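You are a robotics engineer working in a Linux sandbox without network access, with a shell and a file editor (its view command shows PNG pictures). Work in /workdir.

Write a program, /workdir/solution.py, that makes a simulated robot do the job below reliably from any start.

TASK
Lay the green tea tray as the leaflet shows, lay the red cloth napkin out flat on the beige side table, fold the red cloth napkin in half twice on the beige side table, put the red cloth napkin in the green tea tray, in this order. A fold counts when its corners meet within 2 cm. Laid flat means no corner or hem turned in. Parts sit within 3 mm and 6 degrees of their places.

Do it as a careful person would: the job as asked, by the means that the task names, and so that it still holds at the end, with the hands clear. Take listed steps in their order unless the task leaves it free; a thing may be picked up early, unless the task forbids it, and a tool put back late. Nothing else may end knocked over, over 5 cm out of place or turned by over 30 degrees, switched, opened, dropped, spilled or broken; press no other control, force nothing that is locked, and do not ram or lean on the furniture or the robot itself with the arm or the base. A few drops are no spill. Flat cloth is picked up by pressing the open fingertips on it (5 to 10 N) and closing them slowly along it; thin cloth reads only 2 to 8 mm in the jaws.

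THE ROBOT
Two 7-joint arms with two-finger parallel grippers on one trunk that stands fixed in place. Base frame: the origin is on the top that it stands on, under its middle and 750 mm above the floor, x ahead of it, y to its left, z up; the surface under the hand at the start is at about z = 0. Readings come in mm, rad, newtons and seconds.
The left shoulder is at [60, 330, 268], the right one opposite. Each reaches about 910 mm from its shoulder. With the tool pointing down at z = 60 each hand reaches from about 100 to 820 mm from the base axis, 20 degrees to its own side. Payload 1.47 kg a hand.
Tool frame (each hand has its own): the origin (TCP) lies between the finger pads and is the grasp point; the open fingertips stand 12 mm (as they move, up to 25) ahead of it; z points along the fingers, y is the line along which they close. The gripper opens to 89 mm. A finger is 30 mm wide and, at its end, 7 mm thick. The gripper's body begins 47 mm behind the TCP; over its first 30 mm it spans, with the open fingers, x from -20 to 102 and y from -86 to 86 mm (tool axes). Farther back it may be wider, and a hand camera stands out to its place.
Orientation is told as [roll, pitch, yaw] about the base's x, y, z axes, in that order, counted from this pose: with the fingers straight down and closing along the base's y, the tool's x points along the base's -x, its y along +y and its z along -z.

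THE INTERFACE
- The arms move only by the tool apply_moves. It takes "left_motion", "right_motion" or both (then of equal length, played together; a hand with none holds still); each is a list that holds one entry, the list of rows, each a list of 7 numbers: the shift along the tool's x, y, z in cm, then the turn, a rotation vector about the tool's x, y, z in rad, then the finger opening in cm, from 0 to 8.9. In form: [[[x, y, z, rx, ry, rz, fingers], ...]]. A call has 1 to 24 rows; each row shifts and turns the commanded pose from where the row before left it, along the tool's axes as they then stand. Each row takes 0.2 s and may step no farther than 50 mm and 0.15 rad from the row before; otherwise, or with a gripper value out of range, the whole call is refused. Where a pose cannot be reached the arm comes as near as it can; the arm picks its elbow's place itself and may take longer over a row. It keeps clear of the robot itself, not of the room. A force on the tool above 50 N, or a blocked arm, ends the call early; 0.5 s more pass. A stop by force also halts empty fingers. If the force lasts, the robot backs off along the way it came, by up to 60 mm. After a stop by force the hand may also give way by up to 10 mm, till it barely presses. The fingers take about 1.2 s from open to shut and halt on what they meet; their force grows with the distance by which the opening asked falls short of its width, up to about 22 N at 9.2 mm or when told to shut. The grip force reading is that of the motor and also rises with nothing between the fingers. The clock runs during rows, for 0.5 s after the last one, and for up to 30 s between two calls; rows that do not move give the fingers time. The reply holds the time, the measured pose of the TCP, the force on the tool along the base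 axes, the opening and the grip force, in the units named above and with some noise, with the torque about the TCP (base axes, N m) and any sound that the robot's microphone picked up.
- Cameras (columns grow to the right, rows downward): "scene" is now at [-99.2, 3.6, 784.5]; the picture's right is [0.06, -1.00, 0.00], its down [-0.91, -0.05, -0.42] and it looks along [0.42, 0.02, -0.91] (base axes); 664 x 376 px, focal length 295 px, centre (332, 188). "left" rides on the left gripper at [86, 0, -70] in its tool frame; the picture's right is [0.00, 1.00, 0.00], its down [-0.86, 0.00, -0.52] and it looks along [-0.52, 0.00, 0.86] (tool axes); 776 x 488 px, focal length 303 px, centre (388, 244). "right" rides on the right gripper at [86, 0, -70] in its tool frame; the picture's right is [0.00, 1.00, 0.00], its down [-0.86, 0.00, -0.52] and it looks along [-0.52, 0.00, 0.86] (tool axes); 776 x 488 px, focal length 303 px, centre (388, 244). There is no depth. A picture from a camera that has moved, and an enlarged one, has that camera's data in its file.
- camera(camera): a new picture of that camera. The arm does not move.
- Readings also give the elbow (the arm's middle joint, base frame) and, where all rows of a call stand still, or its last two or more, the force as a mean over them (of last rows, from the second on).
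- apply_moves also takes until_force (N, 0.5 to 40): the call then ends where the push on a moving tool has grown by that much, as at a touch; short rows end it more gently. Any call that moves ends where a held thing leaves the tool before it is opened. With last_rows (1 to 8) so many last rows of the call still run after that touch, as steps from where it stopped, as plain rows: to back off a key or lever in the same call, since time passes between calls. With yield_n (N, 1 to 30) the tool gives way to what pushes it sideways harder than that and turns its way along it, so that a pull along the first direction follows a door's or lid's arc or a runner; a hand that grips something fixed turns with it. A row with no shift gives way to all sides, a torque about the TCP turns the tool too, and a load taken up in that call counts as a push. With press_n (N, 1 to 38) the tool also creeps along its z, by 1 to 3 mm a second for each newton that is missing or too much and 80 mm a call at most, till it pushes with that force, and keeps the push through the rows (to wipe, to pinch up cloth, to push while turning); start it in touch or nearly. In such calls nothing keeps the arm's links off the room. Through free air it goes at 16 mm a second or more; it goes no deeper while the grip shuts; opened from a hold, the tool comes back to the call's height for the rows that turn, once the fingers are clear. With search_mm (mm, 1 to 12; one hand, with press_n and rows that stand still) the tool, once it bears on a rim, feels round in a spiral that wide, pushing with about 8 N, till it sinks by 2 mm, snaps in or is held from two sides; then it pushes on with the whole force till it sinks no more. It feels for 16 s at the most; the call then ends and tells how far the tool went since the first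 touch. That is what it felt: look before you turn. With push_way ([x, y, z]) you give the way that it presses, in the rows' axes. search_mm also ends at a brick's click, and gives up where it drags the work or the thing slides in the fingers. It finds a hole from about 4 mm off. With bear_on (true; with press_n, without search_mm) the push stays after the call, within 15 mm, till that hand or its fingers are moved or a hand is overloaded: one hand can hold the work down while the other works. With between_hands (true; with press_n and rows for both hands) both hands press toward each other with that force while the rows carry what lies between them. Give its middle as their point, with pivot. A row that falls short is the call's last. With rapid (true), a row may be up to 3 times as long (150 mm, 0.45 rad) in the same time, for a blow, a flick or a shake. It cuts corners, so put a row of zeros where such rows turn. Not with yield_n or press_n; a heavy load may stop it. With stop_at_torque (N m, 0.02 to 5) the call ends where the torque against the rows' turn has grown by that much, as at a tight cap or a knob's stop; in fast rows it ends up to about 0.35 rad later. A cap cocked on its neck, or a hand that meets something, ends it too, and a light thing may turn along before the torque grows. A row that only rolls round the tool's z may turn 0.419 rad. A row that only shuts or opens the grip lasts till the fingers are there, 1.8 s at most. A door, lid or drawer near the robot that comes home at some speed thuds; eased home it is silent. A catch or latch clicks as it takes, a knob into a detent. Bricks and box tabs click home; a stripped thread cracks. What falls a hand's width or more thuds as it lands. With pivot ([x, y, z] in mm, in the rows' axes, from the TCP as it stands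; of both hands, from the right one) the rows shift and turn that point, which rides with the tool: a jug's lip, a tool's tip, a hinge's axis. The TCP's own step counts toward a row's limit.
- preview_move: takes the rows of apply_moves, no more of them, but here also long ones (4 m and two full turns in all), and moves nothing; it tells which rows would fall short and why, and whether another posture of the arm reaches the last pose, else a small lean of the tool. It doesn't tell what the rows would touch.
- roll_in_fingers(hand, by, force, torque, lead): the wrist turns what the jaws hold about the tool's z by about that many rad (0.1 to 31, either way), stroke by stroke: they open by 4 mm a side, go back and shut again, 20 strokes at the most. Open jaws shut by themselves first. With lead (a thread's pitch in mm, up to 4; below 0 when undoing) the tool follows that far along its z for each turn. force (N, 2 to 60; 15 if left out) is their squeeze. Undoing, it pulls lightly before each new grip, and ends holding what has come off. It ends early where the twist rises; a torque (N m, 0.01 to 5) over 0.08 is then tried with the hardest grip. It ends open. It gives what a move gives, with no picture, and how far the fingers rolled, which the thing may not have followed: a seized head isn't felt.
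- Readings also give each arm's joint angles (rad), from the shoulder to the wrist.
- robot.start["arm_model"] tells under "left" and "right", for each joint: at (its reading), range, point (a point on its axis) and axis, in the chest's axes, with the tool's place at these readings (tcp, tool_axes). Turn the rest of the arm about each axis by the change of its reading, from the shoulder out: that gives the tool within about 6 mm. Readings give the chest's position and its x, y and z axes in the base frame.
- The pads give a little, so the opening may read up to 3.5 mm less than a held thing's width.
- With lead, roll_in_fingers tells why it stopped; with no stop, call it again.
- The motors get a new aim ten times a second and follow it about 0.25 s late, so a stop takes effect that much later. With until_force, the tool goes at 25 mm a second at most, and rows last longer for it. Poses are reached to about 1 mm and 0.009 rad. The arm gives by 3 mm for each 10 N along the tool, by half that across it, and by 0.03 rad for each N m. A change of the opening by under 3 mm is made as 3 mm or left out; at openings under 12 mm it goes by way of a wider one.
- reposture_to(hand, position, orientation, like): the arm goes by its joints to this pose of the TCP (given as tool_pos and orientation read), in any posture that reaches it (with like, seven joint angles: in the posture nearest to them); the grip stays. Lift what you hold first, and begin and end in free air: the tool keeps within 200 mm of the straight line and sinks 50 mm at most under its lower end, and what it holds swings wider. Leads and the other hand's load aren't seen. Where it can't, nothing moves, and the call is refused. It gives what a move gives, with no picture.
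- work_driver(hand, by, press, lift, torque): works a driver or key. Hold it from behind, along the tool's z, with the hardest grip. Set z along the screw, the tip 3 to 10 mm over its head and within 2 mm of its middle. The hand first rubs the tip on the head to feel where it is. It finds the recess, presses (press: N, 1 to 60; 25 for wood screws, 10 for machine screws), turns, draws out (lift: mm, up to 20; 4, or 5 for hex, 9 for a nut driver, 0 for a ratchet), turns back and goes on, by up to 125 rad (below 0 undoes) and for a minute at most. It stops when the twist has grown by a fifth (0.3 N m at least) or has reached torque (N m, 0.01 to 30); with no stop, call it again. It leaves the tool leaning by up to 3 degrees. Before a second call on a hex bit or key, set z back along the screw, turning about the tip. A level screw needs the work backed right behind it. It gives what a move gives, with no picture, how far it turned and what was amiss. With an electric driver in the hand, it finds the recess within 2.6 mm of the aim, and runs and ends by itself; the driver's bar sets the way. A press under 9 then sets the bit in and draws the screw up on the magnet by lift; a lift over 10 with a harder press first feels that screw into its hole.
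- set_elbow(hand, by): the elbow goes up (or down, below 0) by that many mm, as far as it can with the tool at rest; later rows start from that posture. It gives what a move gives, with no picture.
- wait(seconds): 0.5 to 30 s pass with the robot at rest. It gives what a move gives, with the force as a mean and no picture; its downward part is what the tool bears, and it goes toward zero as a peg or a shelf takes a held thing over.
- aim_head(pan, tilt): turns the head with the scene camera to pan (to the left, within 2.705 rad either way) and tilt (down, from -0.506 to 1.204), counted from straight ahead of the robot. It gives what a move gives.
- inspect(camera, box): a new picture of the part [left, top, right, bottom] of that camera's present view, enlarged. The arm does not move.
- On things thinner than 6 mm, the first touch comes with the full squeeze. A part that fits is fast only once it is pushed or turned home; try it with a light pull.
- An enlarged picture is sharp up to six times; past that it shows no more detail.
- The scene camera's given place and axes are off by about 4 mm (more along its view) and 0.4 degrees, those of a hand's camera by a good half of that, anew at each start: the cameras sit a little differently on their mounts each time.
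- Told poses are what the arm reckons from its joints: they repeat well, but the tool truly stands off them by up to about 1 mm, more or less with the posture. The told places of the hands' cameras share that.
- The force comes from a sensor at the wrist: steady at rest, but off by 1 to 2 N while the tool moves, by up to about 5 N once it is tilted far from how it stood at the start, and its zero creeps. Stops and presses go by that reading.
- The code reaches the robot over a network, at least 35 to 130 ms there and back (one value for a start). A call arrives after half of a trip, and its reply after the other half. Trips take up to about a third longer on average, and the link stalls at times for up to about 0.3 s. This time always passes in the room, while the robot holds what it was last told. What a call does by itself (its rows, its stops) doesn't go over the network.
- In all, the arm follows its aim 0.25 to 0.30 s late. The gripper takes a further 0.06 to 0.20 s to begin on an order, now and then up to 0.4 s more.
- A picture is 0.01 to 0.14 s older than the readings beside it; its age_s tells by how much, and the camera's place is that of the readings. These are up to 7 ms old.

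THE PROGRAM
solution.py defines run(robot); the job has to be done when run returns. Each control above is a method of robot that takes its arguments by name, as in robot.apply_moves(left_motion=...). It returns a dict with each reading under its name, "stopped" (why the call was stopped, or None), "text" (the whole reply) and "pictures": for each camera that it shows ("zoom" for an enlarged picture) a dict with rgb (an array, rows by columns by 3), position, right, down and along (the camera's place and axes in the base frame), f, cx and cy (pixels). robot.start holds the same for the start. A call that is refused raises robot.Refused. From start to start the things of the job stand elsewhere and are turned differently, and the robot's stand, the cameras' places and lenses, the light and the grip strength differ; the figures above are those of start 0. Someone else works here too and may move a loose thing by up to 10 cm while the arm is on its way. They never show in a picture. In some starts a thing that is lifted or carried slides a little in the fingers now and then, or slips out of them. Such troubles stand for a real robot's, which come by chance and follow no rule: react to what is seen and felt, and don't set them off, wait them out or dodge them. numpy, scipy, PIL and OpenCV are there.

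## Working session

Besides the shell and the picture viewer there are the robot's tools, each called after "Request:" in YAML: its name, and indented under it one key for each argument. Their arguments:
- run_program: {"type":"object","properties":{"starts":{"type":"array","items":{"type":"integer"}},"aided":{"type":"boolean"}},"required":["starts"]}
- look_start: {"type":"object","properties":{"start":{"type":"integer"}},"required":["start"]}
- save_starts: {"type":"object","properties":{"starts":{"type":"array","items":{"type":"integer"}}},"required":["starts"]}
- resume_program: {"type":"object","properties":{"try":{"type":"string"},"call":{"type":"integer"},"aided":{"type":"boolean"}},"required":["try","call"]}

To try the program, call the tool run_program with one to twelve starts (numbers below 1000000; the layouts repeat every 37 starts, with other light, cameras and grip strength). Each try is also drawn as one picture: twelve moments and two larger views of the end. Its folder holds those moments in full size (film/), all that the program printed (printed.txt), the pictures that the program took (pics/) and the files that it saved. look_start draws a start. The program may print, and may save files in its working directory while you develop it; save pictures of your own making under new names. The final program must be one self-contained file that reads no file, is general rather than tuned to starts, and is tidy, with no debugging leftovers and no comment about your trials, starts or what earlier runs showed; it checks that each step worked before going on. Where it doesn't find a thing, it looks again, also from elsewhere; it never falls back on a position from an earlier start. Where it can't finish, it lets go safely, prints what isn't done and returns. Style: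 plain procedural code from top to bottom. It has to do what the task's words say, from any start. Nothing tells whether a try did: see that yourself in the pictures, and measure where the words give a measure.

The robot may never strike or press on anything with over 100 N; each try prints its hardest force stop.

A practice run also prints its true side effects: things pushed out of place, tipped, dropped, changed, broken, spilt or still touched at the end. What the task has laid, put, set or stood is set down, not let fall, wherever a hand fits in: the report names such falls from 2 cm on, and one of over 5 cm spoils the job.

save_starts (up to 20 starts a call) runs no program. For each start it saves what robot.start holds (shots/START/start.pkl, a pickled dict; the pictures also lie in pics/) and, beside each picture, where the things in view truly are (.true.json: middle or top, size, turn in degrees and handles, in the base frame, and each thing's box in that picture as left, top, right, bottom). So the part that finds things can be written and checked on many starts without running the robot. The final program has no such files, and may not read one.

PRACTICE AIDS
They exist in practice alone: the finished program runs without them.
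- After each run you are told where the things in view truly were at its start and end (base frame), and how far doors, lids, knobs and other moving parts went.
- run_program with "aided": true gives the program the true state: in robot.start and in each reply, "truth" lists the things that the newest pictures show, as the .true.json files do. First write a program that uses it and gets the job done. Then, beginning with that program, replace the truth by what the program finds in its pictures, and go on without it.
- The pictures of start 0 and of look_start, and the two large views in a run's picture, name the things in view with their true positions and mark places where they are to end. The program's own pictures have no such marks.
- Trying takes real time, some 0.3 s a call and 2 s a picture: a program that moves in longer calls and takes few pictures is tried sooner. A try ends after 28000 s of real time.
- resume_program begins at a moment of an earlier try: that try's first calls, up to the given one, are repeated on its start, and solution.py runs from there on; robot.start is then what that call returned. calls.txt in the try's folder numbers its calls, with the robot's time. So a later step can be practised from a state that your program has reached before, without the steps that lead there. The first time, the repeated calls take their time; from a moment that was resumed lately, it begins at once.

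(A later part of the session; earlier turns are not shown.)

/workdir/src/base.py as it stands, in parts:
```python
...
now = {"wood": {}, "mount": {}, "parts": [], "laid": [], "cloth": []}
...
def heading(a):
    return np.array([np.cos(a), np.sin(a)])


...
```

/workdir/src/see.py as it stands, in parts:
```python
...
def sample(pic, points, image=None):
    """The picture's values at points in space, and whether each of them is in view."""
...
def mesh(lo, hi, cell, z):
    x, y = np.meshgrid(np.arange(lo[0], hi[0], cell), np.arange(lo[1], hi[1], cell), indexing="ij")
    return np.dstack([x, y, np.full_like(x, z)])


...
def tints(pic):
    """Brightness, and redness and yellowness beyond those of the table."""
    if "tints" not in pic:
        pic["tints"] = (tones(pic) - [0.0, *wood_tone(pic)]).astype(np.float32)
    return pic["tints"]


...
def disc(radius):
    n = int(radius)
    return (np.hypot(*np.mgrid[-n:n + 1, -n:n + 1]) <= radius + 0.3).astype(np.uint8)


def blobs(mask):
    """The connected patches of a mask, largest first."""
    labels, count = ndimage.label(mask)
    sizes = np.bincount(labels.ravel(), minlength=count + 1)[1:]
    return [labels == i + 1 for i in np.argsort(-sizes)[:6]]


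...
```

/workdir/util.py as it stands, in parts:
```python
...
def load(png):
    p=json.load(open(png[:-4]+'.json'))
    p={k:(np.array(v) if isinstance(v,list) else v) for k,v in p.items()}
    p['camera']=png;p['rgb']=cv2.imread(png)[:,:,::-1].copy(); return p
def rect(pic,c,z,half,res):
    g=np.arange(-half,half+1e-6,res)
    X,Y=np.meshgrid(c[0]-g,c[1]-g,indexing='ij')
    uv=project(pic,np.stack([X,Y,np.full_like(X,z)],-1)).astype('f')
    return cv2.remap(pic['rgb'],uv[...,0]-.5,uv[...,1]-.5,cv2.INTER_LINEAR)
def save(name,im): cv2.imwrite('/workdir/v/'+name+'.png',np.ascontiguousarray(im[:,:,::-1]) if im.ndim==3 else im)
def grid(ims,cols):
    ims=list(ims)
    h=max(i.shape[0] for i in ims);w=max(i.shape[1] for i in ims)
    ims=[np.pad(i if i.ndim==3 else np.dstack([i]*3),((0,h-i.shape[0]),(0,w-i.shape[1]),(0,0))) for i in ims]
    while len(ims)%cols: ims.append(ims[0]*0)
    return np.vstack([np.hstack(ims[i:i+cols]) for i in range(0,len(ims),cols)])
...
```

```bash
cd /workdir && cat src/tray.py
```

```text
# ---------------------------------------------------------------- the tea things

def find_table_and_tray():
    """Look round with the head; returns about where the tray is."""
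    extents, tray = [], None
    for pan, tilt in ((0.0, 1.1), (0.35, 1.0), (-0.35, 1.0), (-0.6, 1.15)):
        call("aim_head", pan=pan, tilt=tilt)
        table, spot = table_and_tray(picture("scene"))
        extents += list(table or [])
        tray = spot if tray is None else tray
        if extents and tray is not None and np.ptp(extents, axis=0)[1] > 750:
            break
    if not extents or tray is None:
        raise RuntimeError("the table and the tray were not found")
    now["table"] = np.min(extents, 0), np.max(extents, 0)
    return tray


def find_row(near):
    """Find the rings with the right hand's camera, and correct that camera by views from both ends of the row."""
    views, rows = [], []
    rise("right", 170.0)
    for yaw, shift, z in ((1.3, (-20, 0), 170), (-1.3, (-20, 0), 170), (-0.9, (-100, 40), 260), (0.9, (-100, -40), 260)):
        near = rows[0][:2] if rows else near
        spot = at(near + shift, z)
        travel("right", spot, easy_yaw("right", spot, yaw))
        pic = picture("right")
        row = find_rings(pic, near)
        if row is not None:
            views.append(remounted(pic, -now["mount"].get("right", np.zeros(6))))
            rows.append(row)
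            now["row"] = row
        if len(views) >= 2:
            mount, row, misfit = calibrate(views, rows)
            note("calibrated", mount, row, misfit)
            if misfit < 0.35:
                now["mount"]["right"], now["row"] = mount, row
                break
    if not rows:
        raise RuntimeError("the tray's rings were not found")


def on_tray(xy, margin=0.0):
    """Whether points lie within the tray's outline, widened by a margin."""
    x, y, way = now["row"]
    d = np.asarray(xy)[..., :2] - [x, y]
    return (abs(d @ heading(way) + RING_AHEAD) < TRAY[0] + margin) & (abs(d @ heading(way + np.pi / 2)) < TRAY[1] + margin)


def wanted(kind):
    return [k for k, _ in SETTING].count(kind) - [p["kind"] for p in now["laid"]].count(kind)


def notice(pic):
    """Bring the list of parts that are yet to be laid up to date; returns those seen in this picture."""
    lo, hi = now["table"]
    near = pic["position"][:2]
    span = 1.6 * pic["position"][2]
    lo, hi = np.maximum([60, lo[1]], near - span), np.minimum(hi, near + span)
    seen = [p for p in find_parts(pic, PARTS, lo, hi) if all(np.linalg.norm(p["foot"][:2] - q["foot"][:2]) > 50 for q in now["laid"])]
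    seen = [p for p in seen if p["score"] > 0.6 and (p["foot"][0] < now["row"][0] + 50 or p["foot"][1] > now["row"][1] + 140)]
    for p in seen:
        if on_tray(p["foot"]):
            p["foot"] = fit_rims(pic, PARTS[p["kind"]]["rims"], at(p["foot"], TRAY_FLOOR))[0]
    unseen = [p for p in now["parts"] if all(np.linalg.norm(p["foot"] - q["foot"]) > 40 for q in seen)]
    unseen.sort(key=lambda p: -np.linalg.norm(project(pic, p["foot"]) - [pic["cx"], pic["cy"] - 60]))
    now["parts"] = [p for kind in PARTS for p in [q for q in seen + unseen if q["kind"] == kind][:wanted(kind)]]
    grid = mesh(lo, hi, 12.0, 20.0)
    values, visible = sample(pic, grid, tints(pic))
    red = grid[visible & (values[..., 1] > 0.5)][:, :2]
    hidden = [xy for xy in now["cloth"] if not sample(pic, at(xy, 20.0)[None])[1][0]]
    now["cloth"] = hidden + list(red)
    return seen


def survey(kind=None):
    """Look over the table until the parts that are still wanted, or one of the given kind, are known."""
    hi, row = now["table"][1], now["row"]
    for hand, spot, wish in (("left", (hi[0] - 300, hi[1] - 210, 370), 0.0), ("left", (hi[0] - 300, hi[1] - 420, 370), 0.0),
                             ("left", (hi[0] - 330, hi[1] - 300, 370), -1.6), ("left", (hi[0] - 330, hi[1] - 300, 370), 1.6),
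                             ("right", (row[0] - 110, row[1] + 250, 330), 1.2), ("right", (row[0] - 110, row[1], 300), 1.2)):
        take_turn(hand)
        rise(hand, HOVER)
        travel(hand, np.array(spot), easy_yaw(hand, spot, wish), grip=OPEN)
        notice(picture(hand))
        kinds = [p["kind"] for p in now["parts"]]
        if kind in kinds or all(kinds.count(k) == wanted(k) for k in PARTS):
            return True
    return False


def holds(hand, kind):
    return abs(width(hand) - PARTS[kind]["width"]) < 5


def take(hand, kind, foot, yaw, gap, lift=22.0):
    """From above a part: go down round it, grip it and lift it a little. Returns where its foot is in the tool's axes."""
    shape = PARTS[kind]
    z = foot[2] + shape["tips"] + tips_ahead(shape["width"])
    move({hand: [{"p": at(foot, position(hand)[2]), "yaw": yaw, "grip": gap}, {"p": at(foot, foot[2] + shape["height"] + 32)}]})
    blocked = go(hand, p=at(foot, z), step=5, options={"until_force": 6.0})["stopped"]
    if not blocked:
        offset = attitude(hand).T @ (foot - position(hand))
        go(hand, grip=shape["width"] + 3.0)
        go(hand, grip=max(shape["width"] - 12.0, 0.0))
        if holds(hand, kind):
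            go(hand, p=position(hand) + [0, 0, lift], step=12)
        if holds(hand, kind):
            return offset * [1, 0, 1]
    note("take failed", blocked, width(hand))
    let_go(hand, gap)
    return None


def let_go(hand, gap):
    go(hand, grip=gap)
    p = position(hand)
    move({hand: [{"p": p + [0, 0, 20], "step": 10}, {"p": at(p, max(HOVER, p[2] + 60))}]})


def pick(hand, part):
    """Pick up a part after looking again from right above it. Returns its foot in the tool's axes, or None."""
    kind = part["kind"]
    gap = min(PARTS[kind]["width"] + 22.0, OPEN)
    grasp = part["foot"] + [0, 0, PARTS[kind]["tips"] + tips_ahead(gap)]
    take_turn(hand)
    yaw = roomy_yaw(hand, grasp, gap, obstacles(but=part))
    rise(hand, HOVER)
    travel(hand, at(grasp, HOVER), yaw, then=[{"p": grasp}], grip=OPEN)
    seen = [p for p in notice(picture(hand)) if p["kind"] == kind and np.linalg.norm(p["foot"] - part["foot"]) < 15]
    now["parts"] = [p for p in now["parts"] if p is not part and not any(p is q for q in seen)]
    if not seen:
        return None
    check(kind, seen[0]["foot"], room(at(seen[0]["foot"], grasp[2]), yaw, gap, obstacles()))
    offset = take(hand, kind, seen[0]["foot"], yaw, gap)
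    if offset is None:
        notice(picture(hand))
    return offset


def carry(hand, kind, offset, xy, yaw, height):
    """Carry a part to a point, no higher than the things along the way ask for. Returns whether it is still held."""
    here, things = position(hand), obstacles()
    things = things[things[:, 3] < 100]
    line = np.vstack([np.linspace(a, b, 20) for a, b in pairs([s[:2] for s in plan(hand, route(hand, at(xy, here[2]), yaw))])])
    near = np.linalg.norm(things[:, None, :2] - line, axis=-1).min(1) - things[:, 2]
    under = max(np.max(things[near < 75, 3], initial=0.0), np.max(things[near < 140, 3], initial=0.0) - offset[2] - 42)
    z = max(under + 18, height) + offset[2]
    go(hand, p=at(here, z), step=25)
    if holds(hand, kind):
        travel(hand, at(xy, z), yaw)
    return holds(hand, kind)


def set_down(hand, kind, offset, foot):
    """Lower a held part until it stands at foot. Returns how far above that it met something (None: it is gone)."""
    p = foot - attitude(hand) @ offset
    go(hand, p=p + [0, 0, 4], step=4, options={"until_force": 4.0})
    if not now["reply"]["stopped"]:
        go(hand, p=p - [0, 0, 6], step=1.0, options={"until_force": 3.0})
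    return position(hand)[2] - p[2] if holds(hand, kind) else None


def look_for_lost(hand):
    """After a part has left the fingers: look at where it was."""
    note("LOST", position(hand))
    go(hand, p=at(position(hand), HOVER + 60), grip=OPEN)
    notice(keep("lost%d" % now["reply"]["clock"], picture(hand)))


def stand_aside(hand, kind, offset):
    """Stand a held part on a free spot that both hands reach."""
    things, row = obstacles(), now["row"]
    best = np.array([390.0, max(row[1] + 280, -60.0)])
    spots = mesh(best - [90, 50], best + [110, 130], 20.0, 0.0).reshape(-1, 3)
    spots = [s for s in spots if max(reach(h, s) for h in HANDS) < REACH - 30]
    spot = max(spots, key=lambda s: min((np.linalg.norm(things[:, :2] - s[:2], axis=1) - things[:, 2]).min(), 140) - 0.05 * np.linalg.norm(s[:2] - best))
    yaw = roomy_yaw(hand, at(spot, offset[2]), OPEN, things)
    if carry(hand, kind, offset, spot[:2], yaw, 22.0 if hand == "left" else 38.0):
        go(hand, p=at(spot, offset[2] + 18), step=20)
        if set_down(hand, kind, offset, spot) is not None:
            now["parts"].append({"kind": kind, "foot": spot, "score": 1.0})
            return let_go(hand, min(PARTS[kind]["width"] + 22.0, OPEN))
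    look_for_lost(hand)


def fetch(kind):
    """Get a part of this kind into the right hand; returns its foot in the tool's axes."""
    for _ in range(10):
        part = min((p for p in now["parts"] if p["kind"] == kind), key=lambda p: reach("right", p["foot"]), default=None)
        if part is None:
            if not survey(kind):
                raise RuntimeError(f"no upright {kind} was found")
            continue
        hand = "right" if part["foot"][1] < now["row"][1] + 470 and reach("right", part["foot"]) < REACH else "left"
        offset = pick(hand, part)
        if offset is not None and hand == "right":
            return offset
        if offset is not None:
            stand_aside("left", kind, offset)
    raise RuntimeError(f"the {kind} could not be picked up")


def ring_yaw(ring):
    """The fingers close across the row, and the camera is on the side away from the pot."""
    return now["row"][2] + (np.pi / 2 if ring == 0 else -np.pi / 2)


def seat(kind, ring):
    """Where a part's foot belongs: on its ring, or between that and the middle of the part under it."""
    under = [p["off"] for p in now["laid"] if p["ring"] == ring and p["kind"] == PARTS[kind].get("on")]
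    return ring_feet(now["row"])[ring] + at(0.7 * under[0] if under else (0, 0), PARTS[kind]["seat"])


def seat_held(kind, foot, offset):
    """From above its place, set the right hand's part down there; if it does not go home, stand it aside."""
    top = foot - attitude("right") @ offset + [0, 0, PARTS[kind]["sink"] + 5]
    move({"right": [{"p": at(top, position("right")[2]), "step": 30}, {"p": top, "step": 15}]})
    high = set_down("right", kind, offset, foot) if holds("right", kind) else None
    note("set down", kind, high, force("right"))
    if high is None:
        look_for_lost("right")
    elif high > (2.2 if "on" in PARTS[kind] else 9.0):
        go("right", p=top + [0, 0, 10], step=10)
        stand_aside("right", kind, offset + [0, 0, 2])
    else:
        let_go("right", PARTS[kind]["width"] + 7.0)
        return True
    return False


def place(kind, ring, offset):
    """Carry the right hand's part to its place, if the tray still lies as it did. Returns whether it was let go there."""
    front = ring_feet(now["row"])[ring][:2] - 100 * heading(now["row"][2])
    if not carry("right", kind, offset, front, ring_yaw(ring), 40.0):
        look_for_lost("right")
        return False
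    pic = picture("right")
    fits = [(*fit_rims(pic, RING, foot), foot) for foot in ring_feet(now["row"])]
    note("front", [(seen[:2] - foot[:2], round(share, 2)) for seen, share, foot in fits])
    if not any(share > 0.35 and np.linalg.norm(seen - foot) < 3 for seen, share, foot in fits):
        stand_aside("right", kind, offset)
        look_at_tray_again()
        return False
    rise("right", seat(kind, ring)[2] + PARTS[kind]["sink"] + 15 + offset[2])
    return seat_held(kind, seat(kind, ring), offset)


def look_at_tray_again():
    park("right")
    find_row(find_table_and_tray() + RING_AHEAD * heading(0.0))
    for part in now["laid"]:
        part["foot"] = at(ring_feet(now["row"])[part["ring"]], part["foot"][2])


def sight(kind, ring):
    """From above a ring: the foot of the part on it, and how far that is off the ring's middle; None if it is not there."""
    for _ in range(2):
        foot, yaw = seat(kind, ring), ring_yaw(ring)
        travel("right", at(foot - 45 * tool(yaw)[:, 0], HOVER + 15), yaw)
        pic = keep("sight%d" % now["reply"]["clock"], picture("right"))
        middle, share = fit_rims(pic, RING, ring_feet(now["row"])[ring])
        if share > 0.3:
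            seen = find_near(pic, kind, foot, 22.0)
            note("sight", kind, (middle - ring_feet(now["row"])[ring])[:2], share, seen if seen is None else (seen - middle)[:2])
            check(kind, ring_feet(now["row"])[ring], "vs ring")
            now["row"][:2] += (middle - ring_feet(now["row"])[ring])[:2]
            return None if seen is None else (seen, (seen - middle)[:2])
        look_at_tray_again()
    return None


def true_up(kind, ring):
    """Measure a part against its ring, and take and set it again while it is off. Returns how far off it stays."""
    for allowed in (1.6, 1.8, 2.1, 2.6):
        seen = sight(kind, ring)
        if seen is None:
            notice(picture("right"))
            return None
        foot, off = seen
        if np.linalg.norm(off) < allowed:
            return off
        offset = take("right", kind, foot, ring_yaw(ring), PARTS[kind]["width"] + 9.0, PARTS[kind]["sink"] + 5)
        if offset is not None and not seat_held(kind, seat(kind, ring), offset):
            return None
    raise RuntimeError(f"the {kind} does not sit on its place")


def lay(kind, ring):
    for _ in range(6):
        off = true_up(kind, ring) if place(kind, ring, fetch(kind)) else None
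        if off is not None:
            return now["laid"].append({"kind": kind, "ring": ring, "foot": seat(kind, ring), "off": off})
    raise RuntimeError(f"the {kind} could not be set on its place")


def lay_tray():
    for hand in HANDS:
        straighten(hand)
    find_row(find_table_and_tray() + RING_AHEAD * heading(0.0))
    survey()
    for kind, ring in SETTING:
        lay(kind, ring)
```

```bash
cd /workdir && cat t9.py show.py own.py strip.sh stack.py util.py; nproc; free -g
```

```text
from util import *
import re
src=open('src/dev.py').read(); exec(re.search(r'^ARM = .*$',src,re.M).group(0))
now.update(arm=ARM,chest=np.array([0,0,268.]))
def balls(hand, angles, gap=40.0):
    points, pivots, tcp, axes = skeleton(hand, angles)
    wrist = tcp - 262 * axes[:, 2]
    bend = points[5] - 270 * pivots[4] * np.sign((points[5] - points[3]) @ pivots[4])
    limbs = [(points[1], points[3], 55), (points[3], bend, 55), (bend, points[5], 48), (points[5], wrist, 52), (wrist, tcp - 170 * axes[:, 2], 42)]
    rows = [(*p, r) for a, b, r in limbs for p in np.linspace(a, b, int(np.linalg.norm(b - a) / 30) + 2)]
    parts = [(0, y, z, 39) for y in (-26, 0, 26) for z in (-105, -140)] + [(86, 0, -78, 26), (60, 0, -125, 16)]
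    parts += [(0, s * (gap / 2 + y), z, r) for s in (-1, 1) for y, z, r in ((22, -55, 22), (10, -25, 18), (0, 10, 16))]
    return np.array(rows + [(*(tcp + axes @ p[:3]), p[3]) for p in parts])
ims=[]
for f in ('runs/024_start2/f_hang.pkl','runs/022_start2/d1_laid.pkl'):
    d=pickle.load(open(f,'rb')); pic=d['pic']; im=cv2.resize(pic['rgb'],None,fx=2,fy=2)
    for h in HANDS:
        q=np.array(d['reply'][h+'_joint angles']); P,A,t,R=skeleton(h,q); print(h,(P-t)@R)
        for b in balls(h,q,2):
            uv=project(pic,b[:3])*2; r=b[3]*pic['f']*2/((b[:3]-pic['position'])@pic['along'])
            cv2.circle(im,tuple(uv.astype(int)),int(r),(0,160,255),1)
    ims.append(im[:600,200:1150])
save('a',grid(ims,2))
from util import *
import sys,os
# show.py cols half res glob...   rectified napkin views with true corners
cols,half,res=int(sys.argv[1]),float(sys.argv[2]),float(sys.argv[3])
pats=sys.argv[4:]
last=max(glob.glob('runs/*'),key=os.path.getmtime)
fs=[f for p in pats for f in sorted(glob.glob(p if '/' in p else f'{last}/{p}.pkl'),key=os.path.getmtime if 0 else None)]
ims=[]
for f in fs:
    d=pickle.load(open(f,'rb')); pic=d['pic']; t=[t for t in d['truth'] or [] if 'napkin' in t['name']]
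    c=np.array(t[0]['centre']) if t else on_plane(pic,[pic['rgb'].shape[1]/2,pic['rgb'].shape[0]/2])
    im=rect(pic,c,2,half,res).copy()
    for i,p in enumerate(t[0]['own_corners'] if t else []):
        q=on_plane(pic,project(pic,p),2); u,v=int((half-(q[1]-c[1]))/res),int((half-(q[0]-c[0]))/res); cv2.circle(im,(u,v),4,(0,255,255),1); cv2.putText(im,f'{i}:{int(p[2])}',(u+4,v),0,.45,(0,0,255),1)
    cv2.putText(im,f.split('_start')[-1][:-4],(3,14),0,.5,(255,0,255),1)
    ims.append(im)
save('a',grid(ims,cols))
from util import *
import sys,os
# own.py cols names...  : centre crops of raw pictures, appended below v/a.png when first arg starts with +
last=max(glob.glob('runs/*'),key=os.path.getmtime)
add=sys.argv[1].startswith('+'); cols=int(sys.argv[1])
fs=[f for p in sys.argv[2:] for f in sorted(glob.glob(p if '/' in p else f'{last}/{p}.pkl'))]
ims=[]
for f in fs:
    im=pickle.load(open(f,'rb'))['pic']['rgb']
    if im.shape[1]==776 and not os.environ.get("FULL"): im=im[130:430,228:548]
    im=cv2.resize(im,None,fx=300/im.shape[0],fy=300/im.shape[0],interpolation=cv2.INTER_AREA); cv2.putText(im,f.split('/')[-1][:-4],(3,14),0,.5,(255,0,255),1); ims.append(im)
rows=[np.hstack(ims[i:i+cols]) for i in range(0,len(ims),cols)]; g=grid(rows,1)
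if add:
    a=cv2.imread('v/a.png')[:,:,::-1]; w=max(a.shape[1],g.shape[1])
    g=np.vstack([np.pad(x,((0,0),(0,w-x.shape[1]),(0,0))) for x in (a,g)])
save('a',g)
#!/bin/bash
# strip.sh out names... : rectified 'done' + raw pictures in one row -> v/OUT.png
out=$1; shift
python3 show.py 3 130 0.87 done; mv v/a.png v/s.png; python3 own.py 9 "$@"; python3 -c "
import cv2,numpy as np
a,b=cv2.imread('v/s.png')[:298,:298],cv2.imread('v/a.png'); a=cv2.resize(a,(300,300)); cv2.imwrite('v/$out.png',np.hstack([a,b]))"
import cv2,numpy as np,sys
ims=[cv2.imread(f'v/{n}.png') for n in sys.argv[1:]]; w=max(a.shape[1] for a in ims)
g=np.vstack([np.pad(x,((0,0),(0,w-x.shape[1]),(0,0))) for x in ims]); f=min(1,1500/w); cv2.imwrite('v/a.png',cv2.resize(g,None,fx=f,fy=f,interpolation=cv2.INTER_AREA))
import json,cv2,numpy as np,pickle,glob
exec(open('/workdir/src/base.py').read())
exec(open('/workdir/src/see.py').read())
np.set_printoptions(precision=2,suppress=True,linewidth=170)
def load(png):
    p=json.load(open(png[:-4]+'.json'))
    p={k:(np.array(v) if isinstance(v,list) else v) for k,v in p.items()}
    p['camera']=png;p['rgb']=cv2.imread(png)[:,:,::-1].copy(); return p
def rect(pic,c,z,half,res):
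    g=np.arange(-half,half+1e-6,res)
    X,Y=np.meshgrid(c[0]-g,c[1]-g,indexing='ij')
    uv=project(pic,np.stack([X,Y,np.full_like(X,z)],-1)).astype('f')
    return cv2.remap(pic['rgb'],uv[...,0]-.5,uv[...,1]-.5,cv2.INTER_LINEAR)
def save(name,im): cv2.imwrite('/workdir/v/'+name+'.png',np.ascontiguousarray(im[:,:,::-1]) if im.ndim==3 else im)
def grid(ims,cols):
    ims=list(ims)
    h=max(i.shape[0] for i in ims);w=max(i.shape[1] for i in ims)
    ims=[np.pad(i if i.ndim==3 else np.dstack([i]*3),((0,h-i.shape[0]),(0,w-i.shape[1]),(0,0))) for i in ims]
    while len(ims)%cols: ims.append(ims[0]*0)
    return np.vstack([np.hstack(ims[i:i+cols]) for i in range(0,len(ims),cols)])
def circ(c,r,z,n=90):
    a=np.linspace(0,2*np.pi,n); return np.stack([c[0]+r*np.cos(a),c[1]+r*np.sin(a),np.full(n,z)],-1)
def draw(im,pic,P,col=(255,0,255),k=1):
    uv=(project(pic,P)*k-.5)*16
    cv2.polylines(im,[uv.astype(np.int32)],False,col,1,cv2.LINE_AA,4)
2
               total        used        free      shared  buff/cache   available
Mem:               3           0           3           0           0           3
Swap:              0           0           0
```

```bash
cd /workdir && for d in runs/012_*; do echo $d $(stat -c '%w' $d | cut -c12-19) $(ls -tr --time-style=+%T -l $d/*.pkl | sed -n '1p;$p' | awk '{print $6}') $(tail -1 $d/calls.txt | cut -c1-80); done; python3 - <<'E'
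import glob,pickle,os
for d in sorted(glob.glob('runs/0*')):
    n=int(d[5:8])
    if n<12: continue
    out=[]
    for f in sorted(glob.glob(d+'/*.pkl')):
        b=os.path.basename(f)[:-4]
        if b.startswith(('sight','held','lost')): continue
        x=pickle.load(open(f,'rb')); t=[t for t in x['truth'] or [] if 'napkin' in t['name']]
        if x['pic'].get('camera') and t and t[0]['top_z']<70: out.append(f"{b}:{x['pic']['camera'][0]}{x['pic']['rgb'].shape[1]}:{t[0]['lies_open']}")
    if n<31 or n in (34,42,57,58): print(d[5:],' '.join(out))
x=pickle.load(open('runs/057_start2/done.pkl','rb')); print([t for t in x['truth'] if 'napkin' in t['name']])
E
```

```text
runs/012_start10 21:52:53 21:55:19 22:00:01 155 235.0 s apply_moves
runs/012_start2 21:52:50 21:54:56 22:03:59 242 361.9 s camera
runs/012_start20 21:52:51 21:54:02 22:05:26 262 429.7 s camera
runs/012_start25 21:52:51 21:55:15 22:06:49 327 466.7 s camera
runs/012_start31 21:52:53 21:55:12 22:06:03 275 437.8 s camera
runs/012_start36 21:52:53 21:54:47 22:04:52 264 414.1 s camera
012_start10 
012_start2 
012_start20 
012_start25 scene_nap:s664:0.2
012_start31 napkin:l776:0.27 scene_nap:s664:0.27
012_start36 napkin:l776:0.21 scene_nap:s664:0.21
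013_start2 c1:s664:0.19
014_start2 c1:s664:0.19 lay0:s664:0.4
015_start2 a1:l776:0.35 a2:l776:0.44 a2_laid:s664:0.43
016_start2 b0:l776:0.44 b1:l776:0.39 b1_laid:s664:0.38
017_start2 b0:l776:0.44 b1:l776:0.81 b1_laid:s664:0.78
018_start2 c0:l776:0.81 c1:l776:0.92 c1_laid:s664:0.9
019_start2 d1:l776:0.37 d1_laid:s664:0.36
020_start2 d1:l776:0.41 d1_laid:s664:0.41 d1_own_left:l776:0.85 d1_own_right:r776:0.85
021_start2 
022_start2 d1:l776:0.87 d1_laid:s664:0.85
023_start2 e:l776:0.43 e_held:s664:0.4 e_own_left:l776:0.4 e_own_right:r776:0.4
024_start2 f:l776:0.49 f_laid:s664:0.46
025_start2 g:l776:0.25 g_laid:s664:0.23
026_start2 h1_sc:s664:0.48 h3_sc:s664:0.43
027_start2 i4:s664:0.44 j4:s664:0.46
028_start2 k:l776:0.49 k0:r776:0.49 k1:r776:0.49 k2:l776:0.49 k3:l776:0.49
029_start2 m1:l776:0.5 m1_laid:s664:0.46 m2:l776:0.24 m2_laid:s664:0.23
030_start2 n1:l776:0.53 n1_laid:s664:0.51
034_start2 a1:l776:0.5
042_start2 a1:l776:0.5 a2:l776:0.5
057_start2 a:l776:0.43 done:l776:0.26 laid:s664:0.21
058_start2 done:l776:0.26 laid:s664:0.21
[{'name': 'red cloth napkin', 'centre': [494.0, 78.0, 4.0], 'corners': [[428.0, -13.0, 2.0], [589.0, 18.0, 1.0], [551.0, 167.0, 27.0], [402.0, 129.0, 25.0]], 'top_z': 28.0, 'own_corners': [[428.0, -13.0, 2.0], [451.0, -7.0, 1.0], [425.0, -1.0, 2.0], [433.0, -8.0, 2.0]], 'lies_open': 0.26}]
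```

View /workdir/start0/pics/000_scene.png

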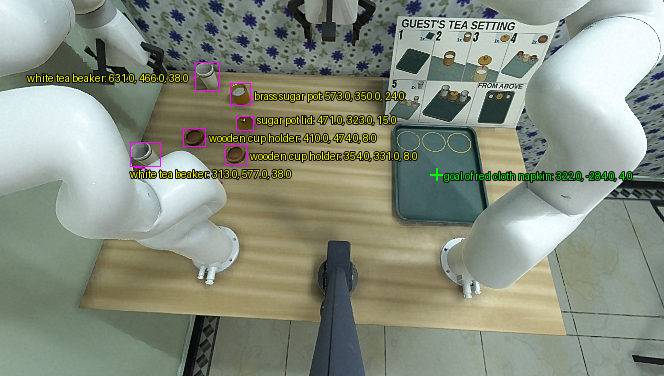

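```bash
cd /workdir && python3 show.py 3 250 1.0 runs/012_start31/napkin.pkl runs/015_start2/a2.pkl runs/017_start2/b1.pkl runs/018_start2/c1.pkl runs/020_start2/d1.pkl runs/022_start2/d1.pkl
```

```text
(no output)
```

View /workdir/v/a.png

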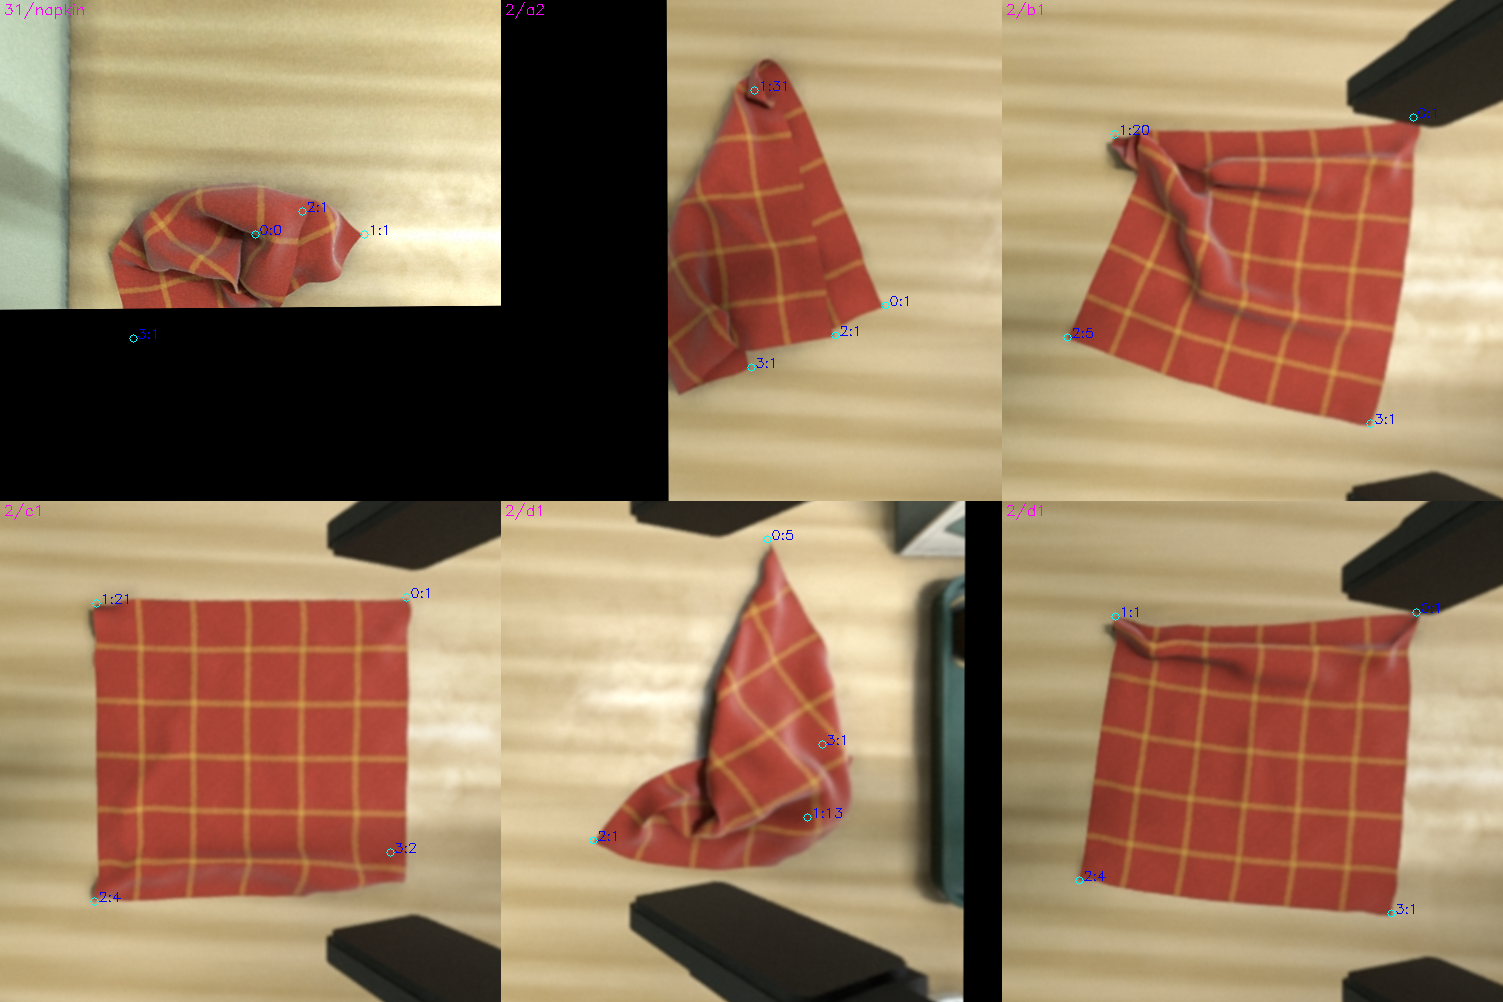

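```bash
cd /workdir
python3 - <<'E'
from util import *
for f in ('runs/018_start2/c1.pkl','runs/012_start31/napkin.pkl','runs/012_start36/napkin.pkl','runs/028_start2/k0.pkl'):
    now['wood']={}
    d=pickle.load(open(f,'rb')); pic=d['pic']; t=[t for t in d['truth'] if 'napkin' in t['name']][0]
    c=np.array(t['centre'][:2]); g=mesh(c-200,c+200,1.5,2.0); v,s=sample(pic,g,tints(pic))
    red=s&(v[...,1]>0.35); m=ndimage.binary_fill_holes(cv2.morphologyEx(red.astype(np.uint8),cv2.MORPH_CLOSE,disc(4))); inner=ndimage.binary_erosion(m,iterations=4)
    print(f,c,pic['position'],now['wood'])
    for k in range(3): print('  ',np.percentile(v[inner][:,k],[1,10,50,75,85,92,96,99]))
    y=v[inner]; top=y[y[:,2]>np.percentile(y[:,2],96)]; print('  line',np.median(top,0))
    dark=s&(v[...,0]<4.0)&~m; print('  dark',np.percentile(v[dark],[5,50,95],axis=0).T.tolist() if dark.any() else None)
E
ls shots | head -50 | tr '\n' ' '; ls shots/0 shots/0/pics
```

```text
runs/018_start2/c1.pkl [393.  61.] [400.4 148.4 415.6] {'left': array([0.1 , 0.26], dtype=float32)}
   [4.4  4.47 4.55 4.62 4.7  4.76 4.79 4.84]
   [0.28 0.4  0.74 0.76 0.77 0.77 0.78 0.78]
   [-0.14 -0.08 -0.05  0.11  0.18  0.22  0.24  0.31]
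  line [4.78 0.35 0.27]
  dark [[3.610703468322754, 3.7545199394226074, 3.8665179729461667], [-0.09246079921722412, 0.02356056123971939, 0.06234916970133781], [-0.10651923716068268, -0.07660423964262009, -0.004654976911842827]]
runs/012_start31/napkin.pkl [231. 515.] [217.3 504.2 330.5] {'left': array([0.07, 0.26], dtype=float32)}
   [3.51 4.22 4.52 4.63 4.7  4.77 4.83 4.98]
   [0.21 0.34 0.65 0.74 0.76 0.78 0.79 0.86]
   [-0.2  -0.14 -0.06  0.01  0.12  0.22  0.27  0.32]
  line [4.76 0.34 0.3 ]
  dark None
runs/012_start36/napkin.pkl [224. 334.] [219.1 398.4 330.6] {'left': array([0.11, 0.24], dtype=float32)}
   [3.15 3.82 4.44 4.63 4.7  4.81 4.89 5.04]
   [0.19 0.32 0.65 0.75 0.78 0.8  0.83 0.92]
   [-0.21 -0.14 -0.05  0.04  0.13  0.21  0.28  0.39]
  line [4.56 0.35 0.33]
  dark [[3.7950860500335692, 3.891435742378235, 3.987177383899689], [0.0032551725395023826, 0.028157892636954784, 0.2812017202377318], [0.054001660645008095, 0.09819802269339561, 0.12163524404168129]]
runs/028_start2/k0.pkl [488.  57.] [ 540.2 -327.2  131.9] {}
   [2.51 2.77 4.62 4.66 4.68 4.71 4.74 4.77]
   [0.2  0.32 0.39 0.48 0.88 0.99 1.04 1.09]
   [-0.27 -0.26 -0.25 -0.22 -0.15 -0.1  -0.04  0.02]
  line [ 3.86  0.66 -0.  ]
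  dark [[3.1892096161842347, 3.6211153268814087, 3.9413863897323607], [0.055006013438105586, 0.12417494133114815, 0.32285580933094016], [-0.11407023929059505, -0.07506554201245308, 0.01747182356193659]]
0 1 10 11 12 13 14 15 16 17 18 19 2 20 21 22 23 24 25 26 27 28 29 3 30 31 32 33 34 35 36 4 5 6 7 8 9 shots/0:
pics
start.pkl

shots/0/pics:
000_left.json
000_left.png
000_left.true.json
000_right.json
000_right.png
000_right.true.json
000_scene.json
000_scene.png
000_scene.true.json
```

```bash
cd /workdir && cat > src/napsee.py <<'E'

# ---------------------------------------------------------------- seeing the napkin

def cloth_layers(pic, grid):
    """Redness, yellowness and sight of each cell of a level grid; what the dark fingers cover counts as unseen."""
    values, seen = sample(pic, grid, tints(pic))
    fingers = (values[..., 0] < 4.0) & (values[..., 1] < 0.3) & (values[..., 1] > -0.2)
    fingers = cv2.morphologyEx(fingers.astype(np.uint8), cv2.MORPH_OPEN, disc(4))
    return values[..., 1], values[..., 2], seen & ~cv2.dilate(fingers, disc(4)).astype(bool)


def shape_of(grid, red, yellow, seen):
    """The napkin on a grid: its patch, stripes, outline, middle and share of its full area. None if it is not there."""
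    strong = seen & (red > 0.5)
    if strong.sum() * CELL ** 2 < 1500:
        return None
    patch = cv2.morphologyEx((seen & (red > 0.48 * np.percentile(red[strong], 70))).astype(np.uint8), cv2.MORPH_CLOSE, disc(4))
    patch = ndimage.binary_fill_holes(blobs(cv2.morphologyEx(patch, cv2.MORPH_OPEN, disc(1)))[0])
    plain, bright = np.percentile(yellow[patch], [40, 96])
    border = max(cv2.findContours(patch.astype(np.uint8), cv2.RETR_EXTERNAL, cv2.CHAIN_APPROX_NONE)[0], key=len)[:, 0, ::-1]
    hidden = ~ndimage.binary_erosion(seen, disc(3))[tuple(border.T)]
    return {"origin": grid[0, 0, :2], "patch": patch.astype(np.float32), "stripes": np.clip((yellow - plain) / (bright - plain), 0, 1) * patch,
            "outline": grid[tuple(border.T)][:, :2], "hidden": hidden, "middle": grid[patch][:, :2].mean(0), "share": patch.sum() * (CELL / SIDE) ** 2}


def read(shape, layer, points):
    """A layer of a shape at points of the table."""
    cells = (np.asarray(points) - shape["origin"]) / CELL
    return ndimage.map_coordinates(shape[layer], np.moveaxis(cells, -1, 0), order=1)


def in_frame(origin, way, along, across):
    """Points given along a direction and to the left of it."""
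    return origin + np.asarray(along, float)[..., None] * heading(way) + np.asarray(across, float)[..., None] * heading(way + np.pi / 2)


def squareness(shape, tip, way):
    """How much a tip looks like a corner that lies flat: a right angle with its two stripes at their distance (0 to 1)."""
    best, run, shifts = 0.0, np.arange(10.0, 62.0, 4.0), np.arange(-4.0, 4.1, 2.0)[:, None]
    for turn in (-0.12, -0.06, 0.0, 0.06, 0.12):
        edge = way + turn - np.pi / 4
        stripes = min(read(shape, "stripes", in_frame(tip, edge, *uv)).mean(-1).max() for uv in ((MARGIN + shifts, run), (run, MARGIN + shifts)))
        inside, outside = (read(shape, "patch", [in_frame(tip, edge, run, d), in_frame(tip, edge, d, run)]).mean() for d in (5.0, -6.0))
        best = max(best, min(stripes / 0.6, 1.0) * inside * (1 - outside))
    return best


def tips_of(shape):
    """The outline's tips, each with its place, the way into the cloth, its angle and how much it is a flat corner."""
    outline, angles = shape["outline"], np.arange(72) * np.pi / 36
    spokes = heading(angles).T
    cover = np.mean([read(shape, "patch", outline[:, None] + r * spokes) for r in (14.0, 24.0, 34.0)], 0)
    opening = cover.mean(1) * 2 * np.pi
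    tips = []
    for i in np.argsort(opening):
        if opening[i] < 2.35 and not shape["hidden"][i] and all(np.linalg.norm(outline[i] - t["p"]) > 40 for t in tips):
            way = np.arctan2(*(cover[i] @ spokes)[::-1])
            near = outline[np.linalg.norm(outline - outline[i], axis=1) < 6]
            p = near[np.argsort(near @ heading(way))[:3]].mean(0) - 2 * heading(way)
            tips.append({"p": p, "way": way, "angle": opening[i], "square": squareness(shape, p, way)})
    return tips


def find_stripe(shape, start, way, span=22.0, swing=0.3):
    """The stripe that runs into the cloth near a point of its rim: where it meets the rim, and its direction. Or None."""
    shifts, run = np.arange(-span, span + 0.1, 0.5), np.arange(8.0, 80.0, 2.0)
    turns = np.arange(-swing, swing + 0.01, 0.02)
    score = np.array([read(shape, "stripes", in_frame(start, way + t, run, shifts[:, None])).mean(1) for t in turns])
    t, s = np.unravel_index(ndimage.gaussian_filter(score, (1, 2)).argmax(), score.shape)
    way, steps = way + turns[t], np.arange(-30.0, 30.0, 0.5)
    start = in_frame(start, way, 0.0, shifts[s])
    covered = read(shape, "patch", in_frame(start, way, steps[:, None], [-12, -8, 8, 12])).mean(1)
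    if score[t, s] < 0.5 or covered[0] > 0.3 or covered[-1] < 0.7:
        return None
    return in_frame(start, way, 30.0 - 0.5 * covered.sum(), 0.0), way


def box_of(shape):
    """The rectangle that fits the outline: its middle, the direction of its long side, its sides and how full it is."""
    centre, sides, angle = cv2.minAreaRect(shape["outline"].astype(np.float32))
    way = np.radians(angle) + (np.pi / 2 if sides[1] > sides[0] else 0.0)
    return np.array(centre), way, np.array(sorted(sides)[::-1]), shape["share"] * SIDE ** 2 / np.prod(sides)
E
python3 - <<'E'
import re
s=open('/workdir/src/base.py').read()
if 'SIDE =' not in s:
    s=s.replace('now = {','SIDE = 315.0\nMARGIN = 47.0\nCELL = 1.5\nnow = {')
    open('/workdir/src/base.py','w').write(s)
E
cat >> util.py <<'E'
exec(open('/workdir/src/napsee.py').read())
def shape_pic(shape,half=250,res=1.0,d=None,rgb=None):
    c=shape['middle']; 
    if rgb is None:
        g=np.arange(-half,half,res); X,Y=np.meshgrid(c[0]-g,c[1]-g,indexing='ij'); P=np.dstack([X,Y])
        im=np.dstack([read(shape,'patch',P)*150+read(shape,'stripes',P)*100,read(shape,'stripes',P)*200,0*X]).astype(np.uint8)
    else: im=rgb.copy()
    px=lambda q:(int((half-(q[1]-c[1]))/res),int((half-(q[0]-c[0]))/res))
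    for q,h in zip(shape['outline'],shape['hidden']):
        if h: cv2.circle(im,px(q),1,(0,0,255),-1)
    for t in tips_of(shape):
        cv2.line(im,px(t['p']),px(t['p']+28*heading(t['way'])),(0,255,0),1); cv2.putText(im,f"{np.degrees(t['angle']):.0f}/{t['square']:.1f}",tuple(np.array(px(t['p']))+[-25,-4]),0,.45,(0,70,0) if rgb is not None else (0,255,0),1)
    for i,p in enumerate(d['own_corners'] if d else []):
        cv2.circle(im,px(p),3,(0,255,255),1); cv2.putText(im,f'{i}:{int(p[2])}',tuple(np.array(px(p))+[4,10]),0,.4,(0,0,255),1)
    return im
E
cat > t10.py <<'E'
from util import *
import sys,time
ims=[]
for f in sys.argv[1:]:
    now['wood']={}
    d=pickle.load(open(f,'rb')); pic=d['pic']; t=[t for t in d['truth'] if 'napkin' in t['name']][0]
    c=np.array(t['centre'][:2]); g=mesh(c-300,c+300,CELL,2.0); t0=time.time()
    sh=shape_of(g,*cloth_layers(pic,g)); tp=tips_of(sh)
    print(f,round(sh['share'],3),t['lies_open'],box_of(sh),round(time.time()-t0,2))
    ims.append(shape_pic(sh,230,1.25,t,rect(pic,sh['middle'],2,230,1.25)))
save('a',grid(ims,4))
E
python3 t10.py runs/012_start31/napkin.pkl runs/012_start36/napkin.pkl runs/015_start2/a2.pkl runs/016_start2/b1.pkl runs/017_start2/b1.pkl runs/018_start2/c1.pkl runs/019_start2/d1.pkl runs/020_start2/d1.pkl runs/022_start2/d1.pkl runs/029_start2/m1.pkl runs/034_start2/a1.pkl runs/057_start2/done.pkl
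```

```text
runs/012_start31/napkin.pkl 0.23 0.27 (array([232.5 , 529.25]), np.float64(1.5707963267948966), array([247.5, 117. ]), np.float64(0.7885003885003886)) 0.05
runs/012_start36/napkin.pkl 0.167 0.21 (array([219.85, 341.46]), np.float64(1.7570191809544755), array([247.34, 104.66]), np.float64(0.6415362514459466)) 0.04
runs/015_start2/a2.pkl 0.423 0.44 (array([426.4 , 301.76]), np.float64(0.38050643114855526), array([279.1 , 221.16]), np.float64(0.6799211274358781)) 0.04
runs/016_start2/b1.pkl 0.39 0.39 (array([386.65, 241.06]), np.float64(3.048115965644121), array([354.55, 136.56]), np.float64(0.7996300130514336)) 0.04
runs/017_start2/b1.pkl 0.781 0.81 (array([452.39,  83.16]), np.float64(1.363300125203008), array([315.97, 299.98]), np.float64(0.8177864704737214)) 0.04
runs/018_start2/c1.pkl 0.909 0.92 (array([394.5 ,  60.25]), np.float64(1.5707963267948966), array([316.5, 300. ]), np.float64(0.9496445497630334)) 0.04
runs/019_start2/d1.pkl 0.369 0.37 (array([419.71, 229.63]), np.float64(2.8794727543534524), array([316.43, 184.88]), np.float64(0.6265308327960086)) 0.03
runs/020_start2/d1.pkl 0.386 0.41 (array([ 363.55, -151.63]), np.float64(2.599593365650837), array([339.56, 195.53]), np.float64(0.5768117069664941)) 0.03
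runs/022_start2/d1.pkl 0.853 0.87 (array([435.2 ,  80.61]), np.float64(1.4905094767800597), array([314.98, 298.81]), np.float64(0.8997863313201011)) 0.04
runs/029_start2/m1.pkl 0.491 0.5 (array([495.75,  56.5 ]), np.float64(1.5707963267948966), array([324. , 157.5]), np.float64(0.9550705467372136)) 0.03
runs/034_start2/a1.pkl 0.487 0.5 (array([429.82,  73.11]), np.float64(0.14941572085251414), array([322.05, 155.97]), np.float64(0.9624979997668053)) 0.04
runs/057_start2/done.pkl 0.244 0.26 (array([493.14,  78.59]), np.float64(0.17985350493849095), array([160.59, 158.45]), np.float64(0.9528479399201639)) 0.04
```

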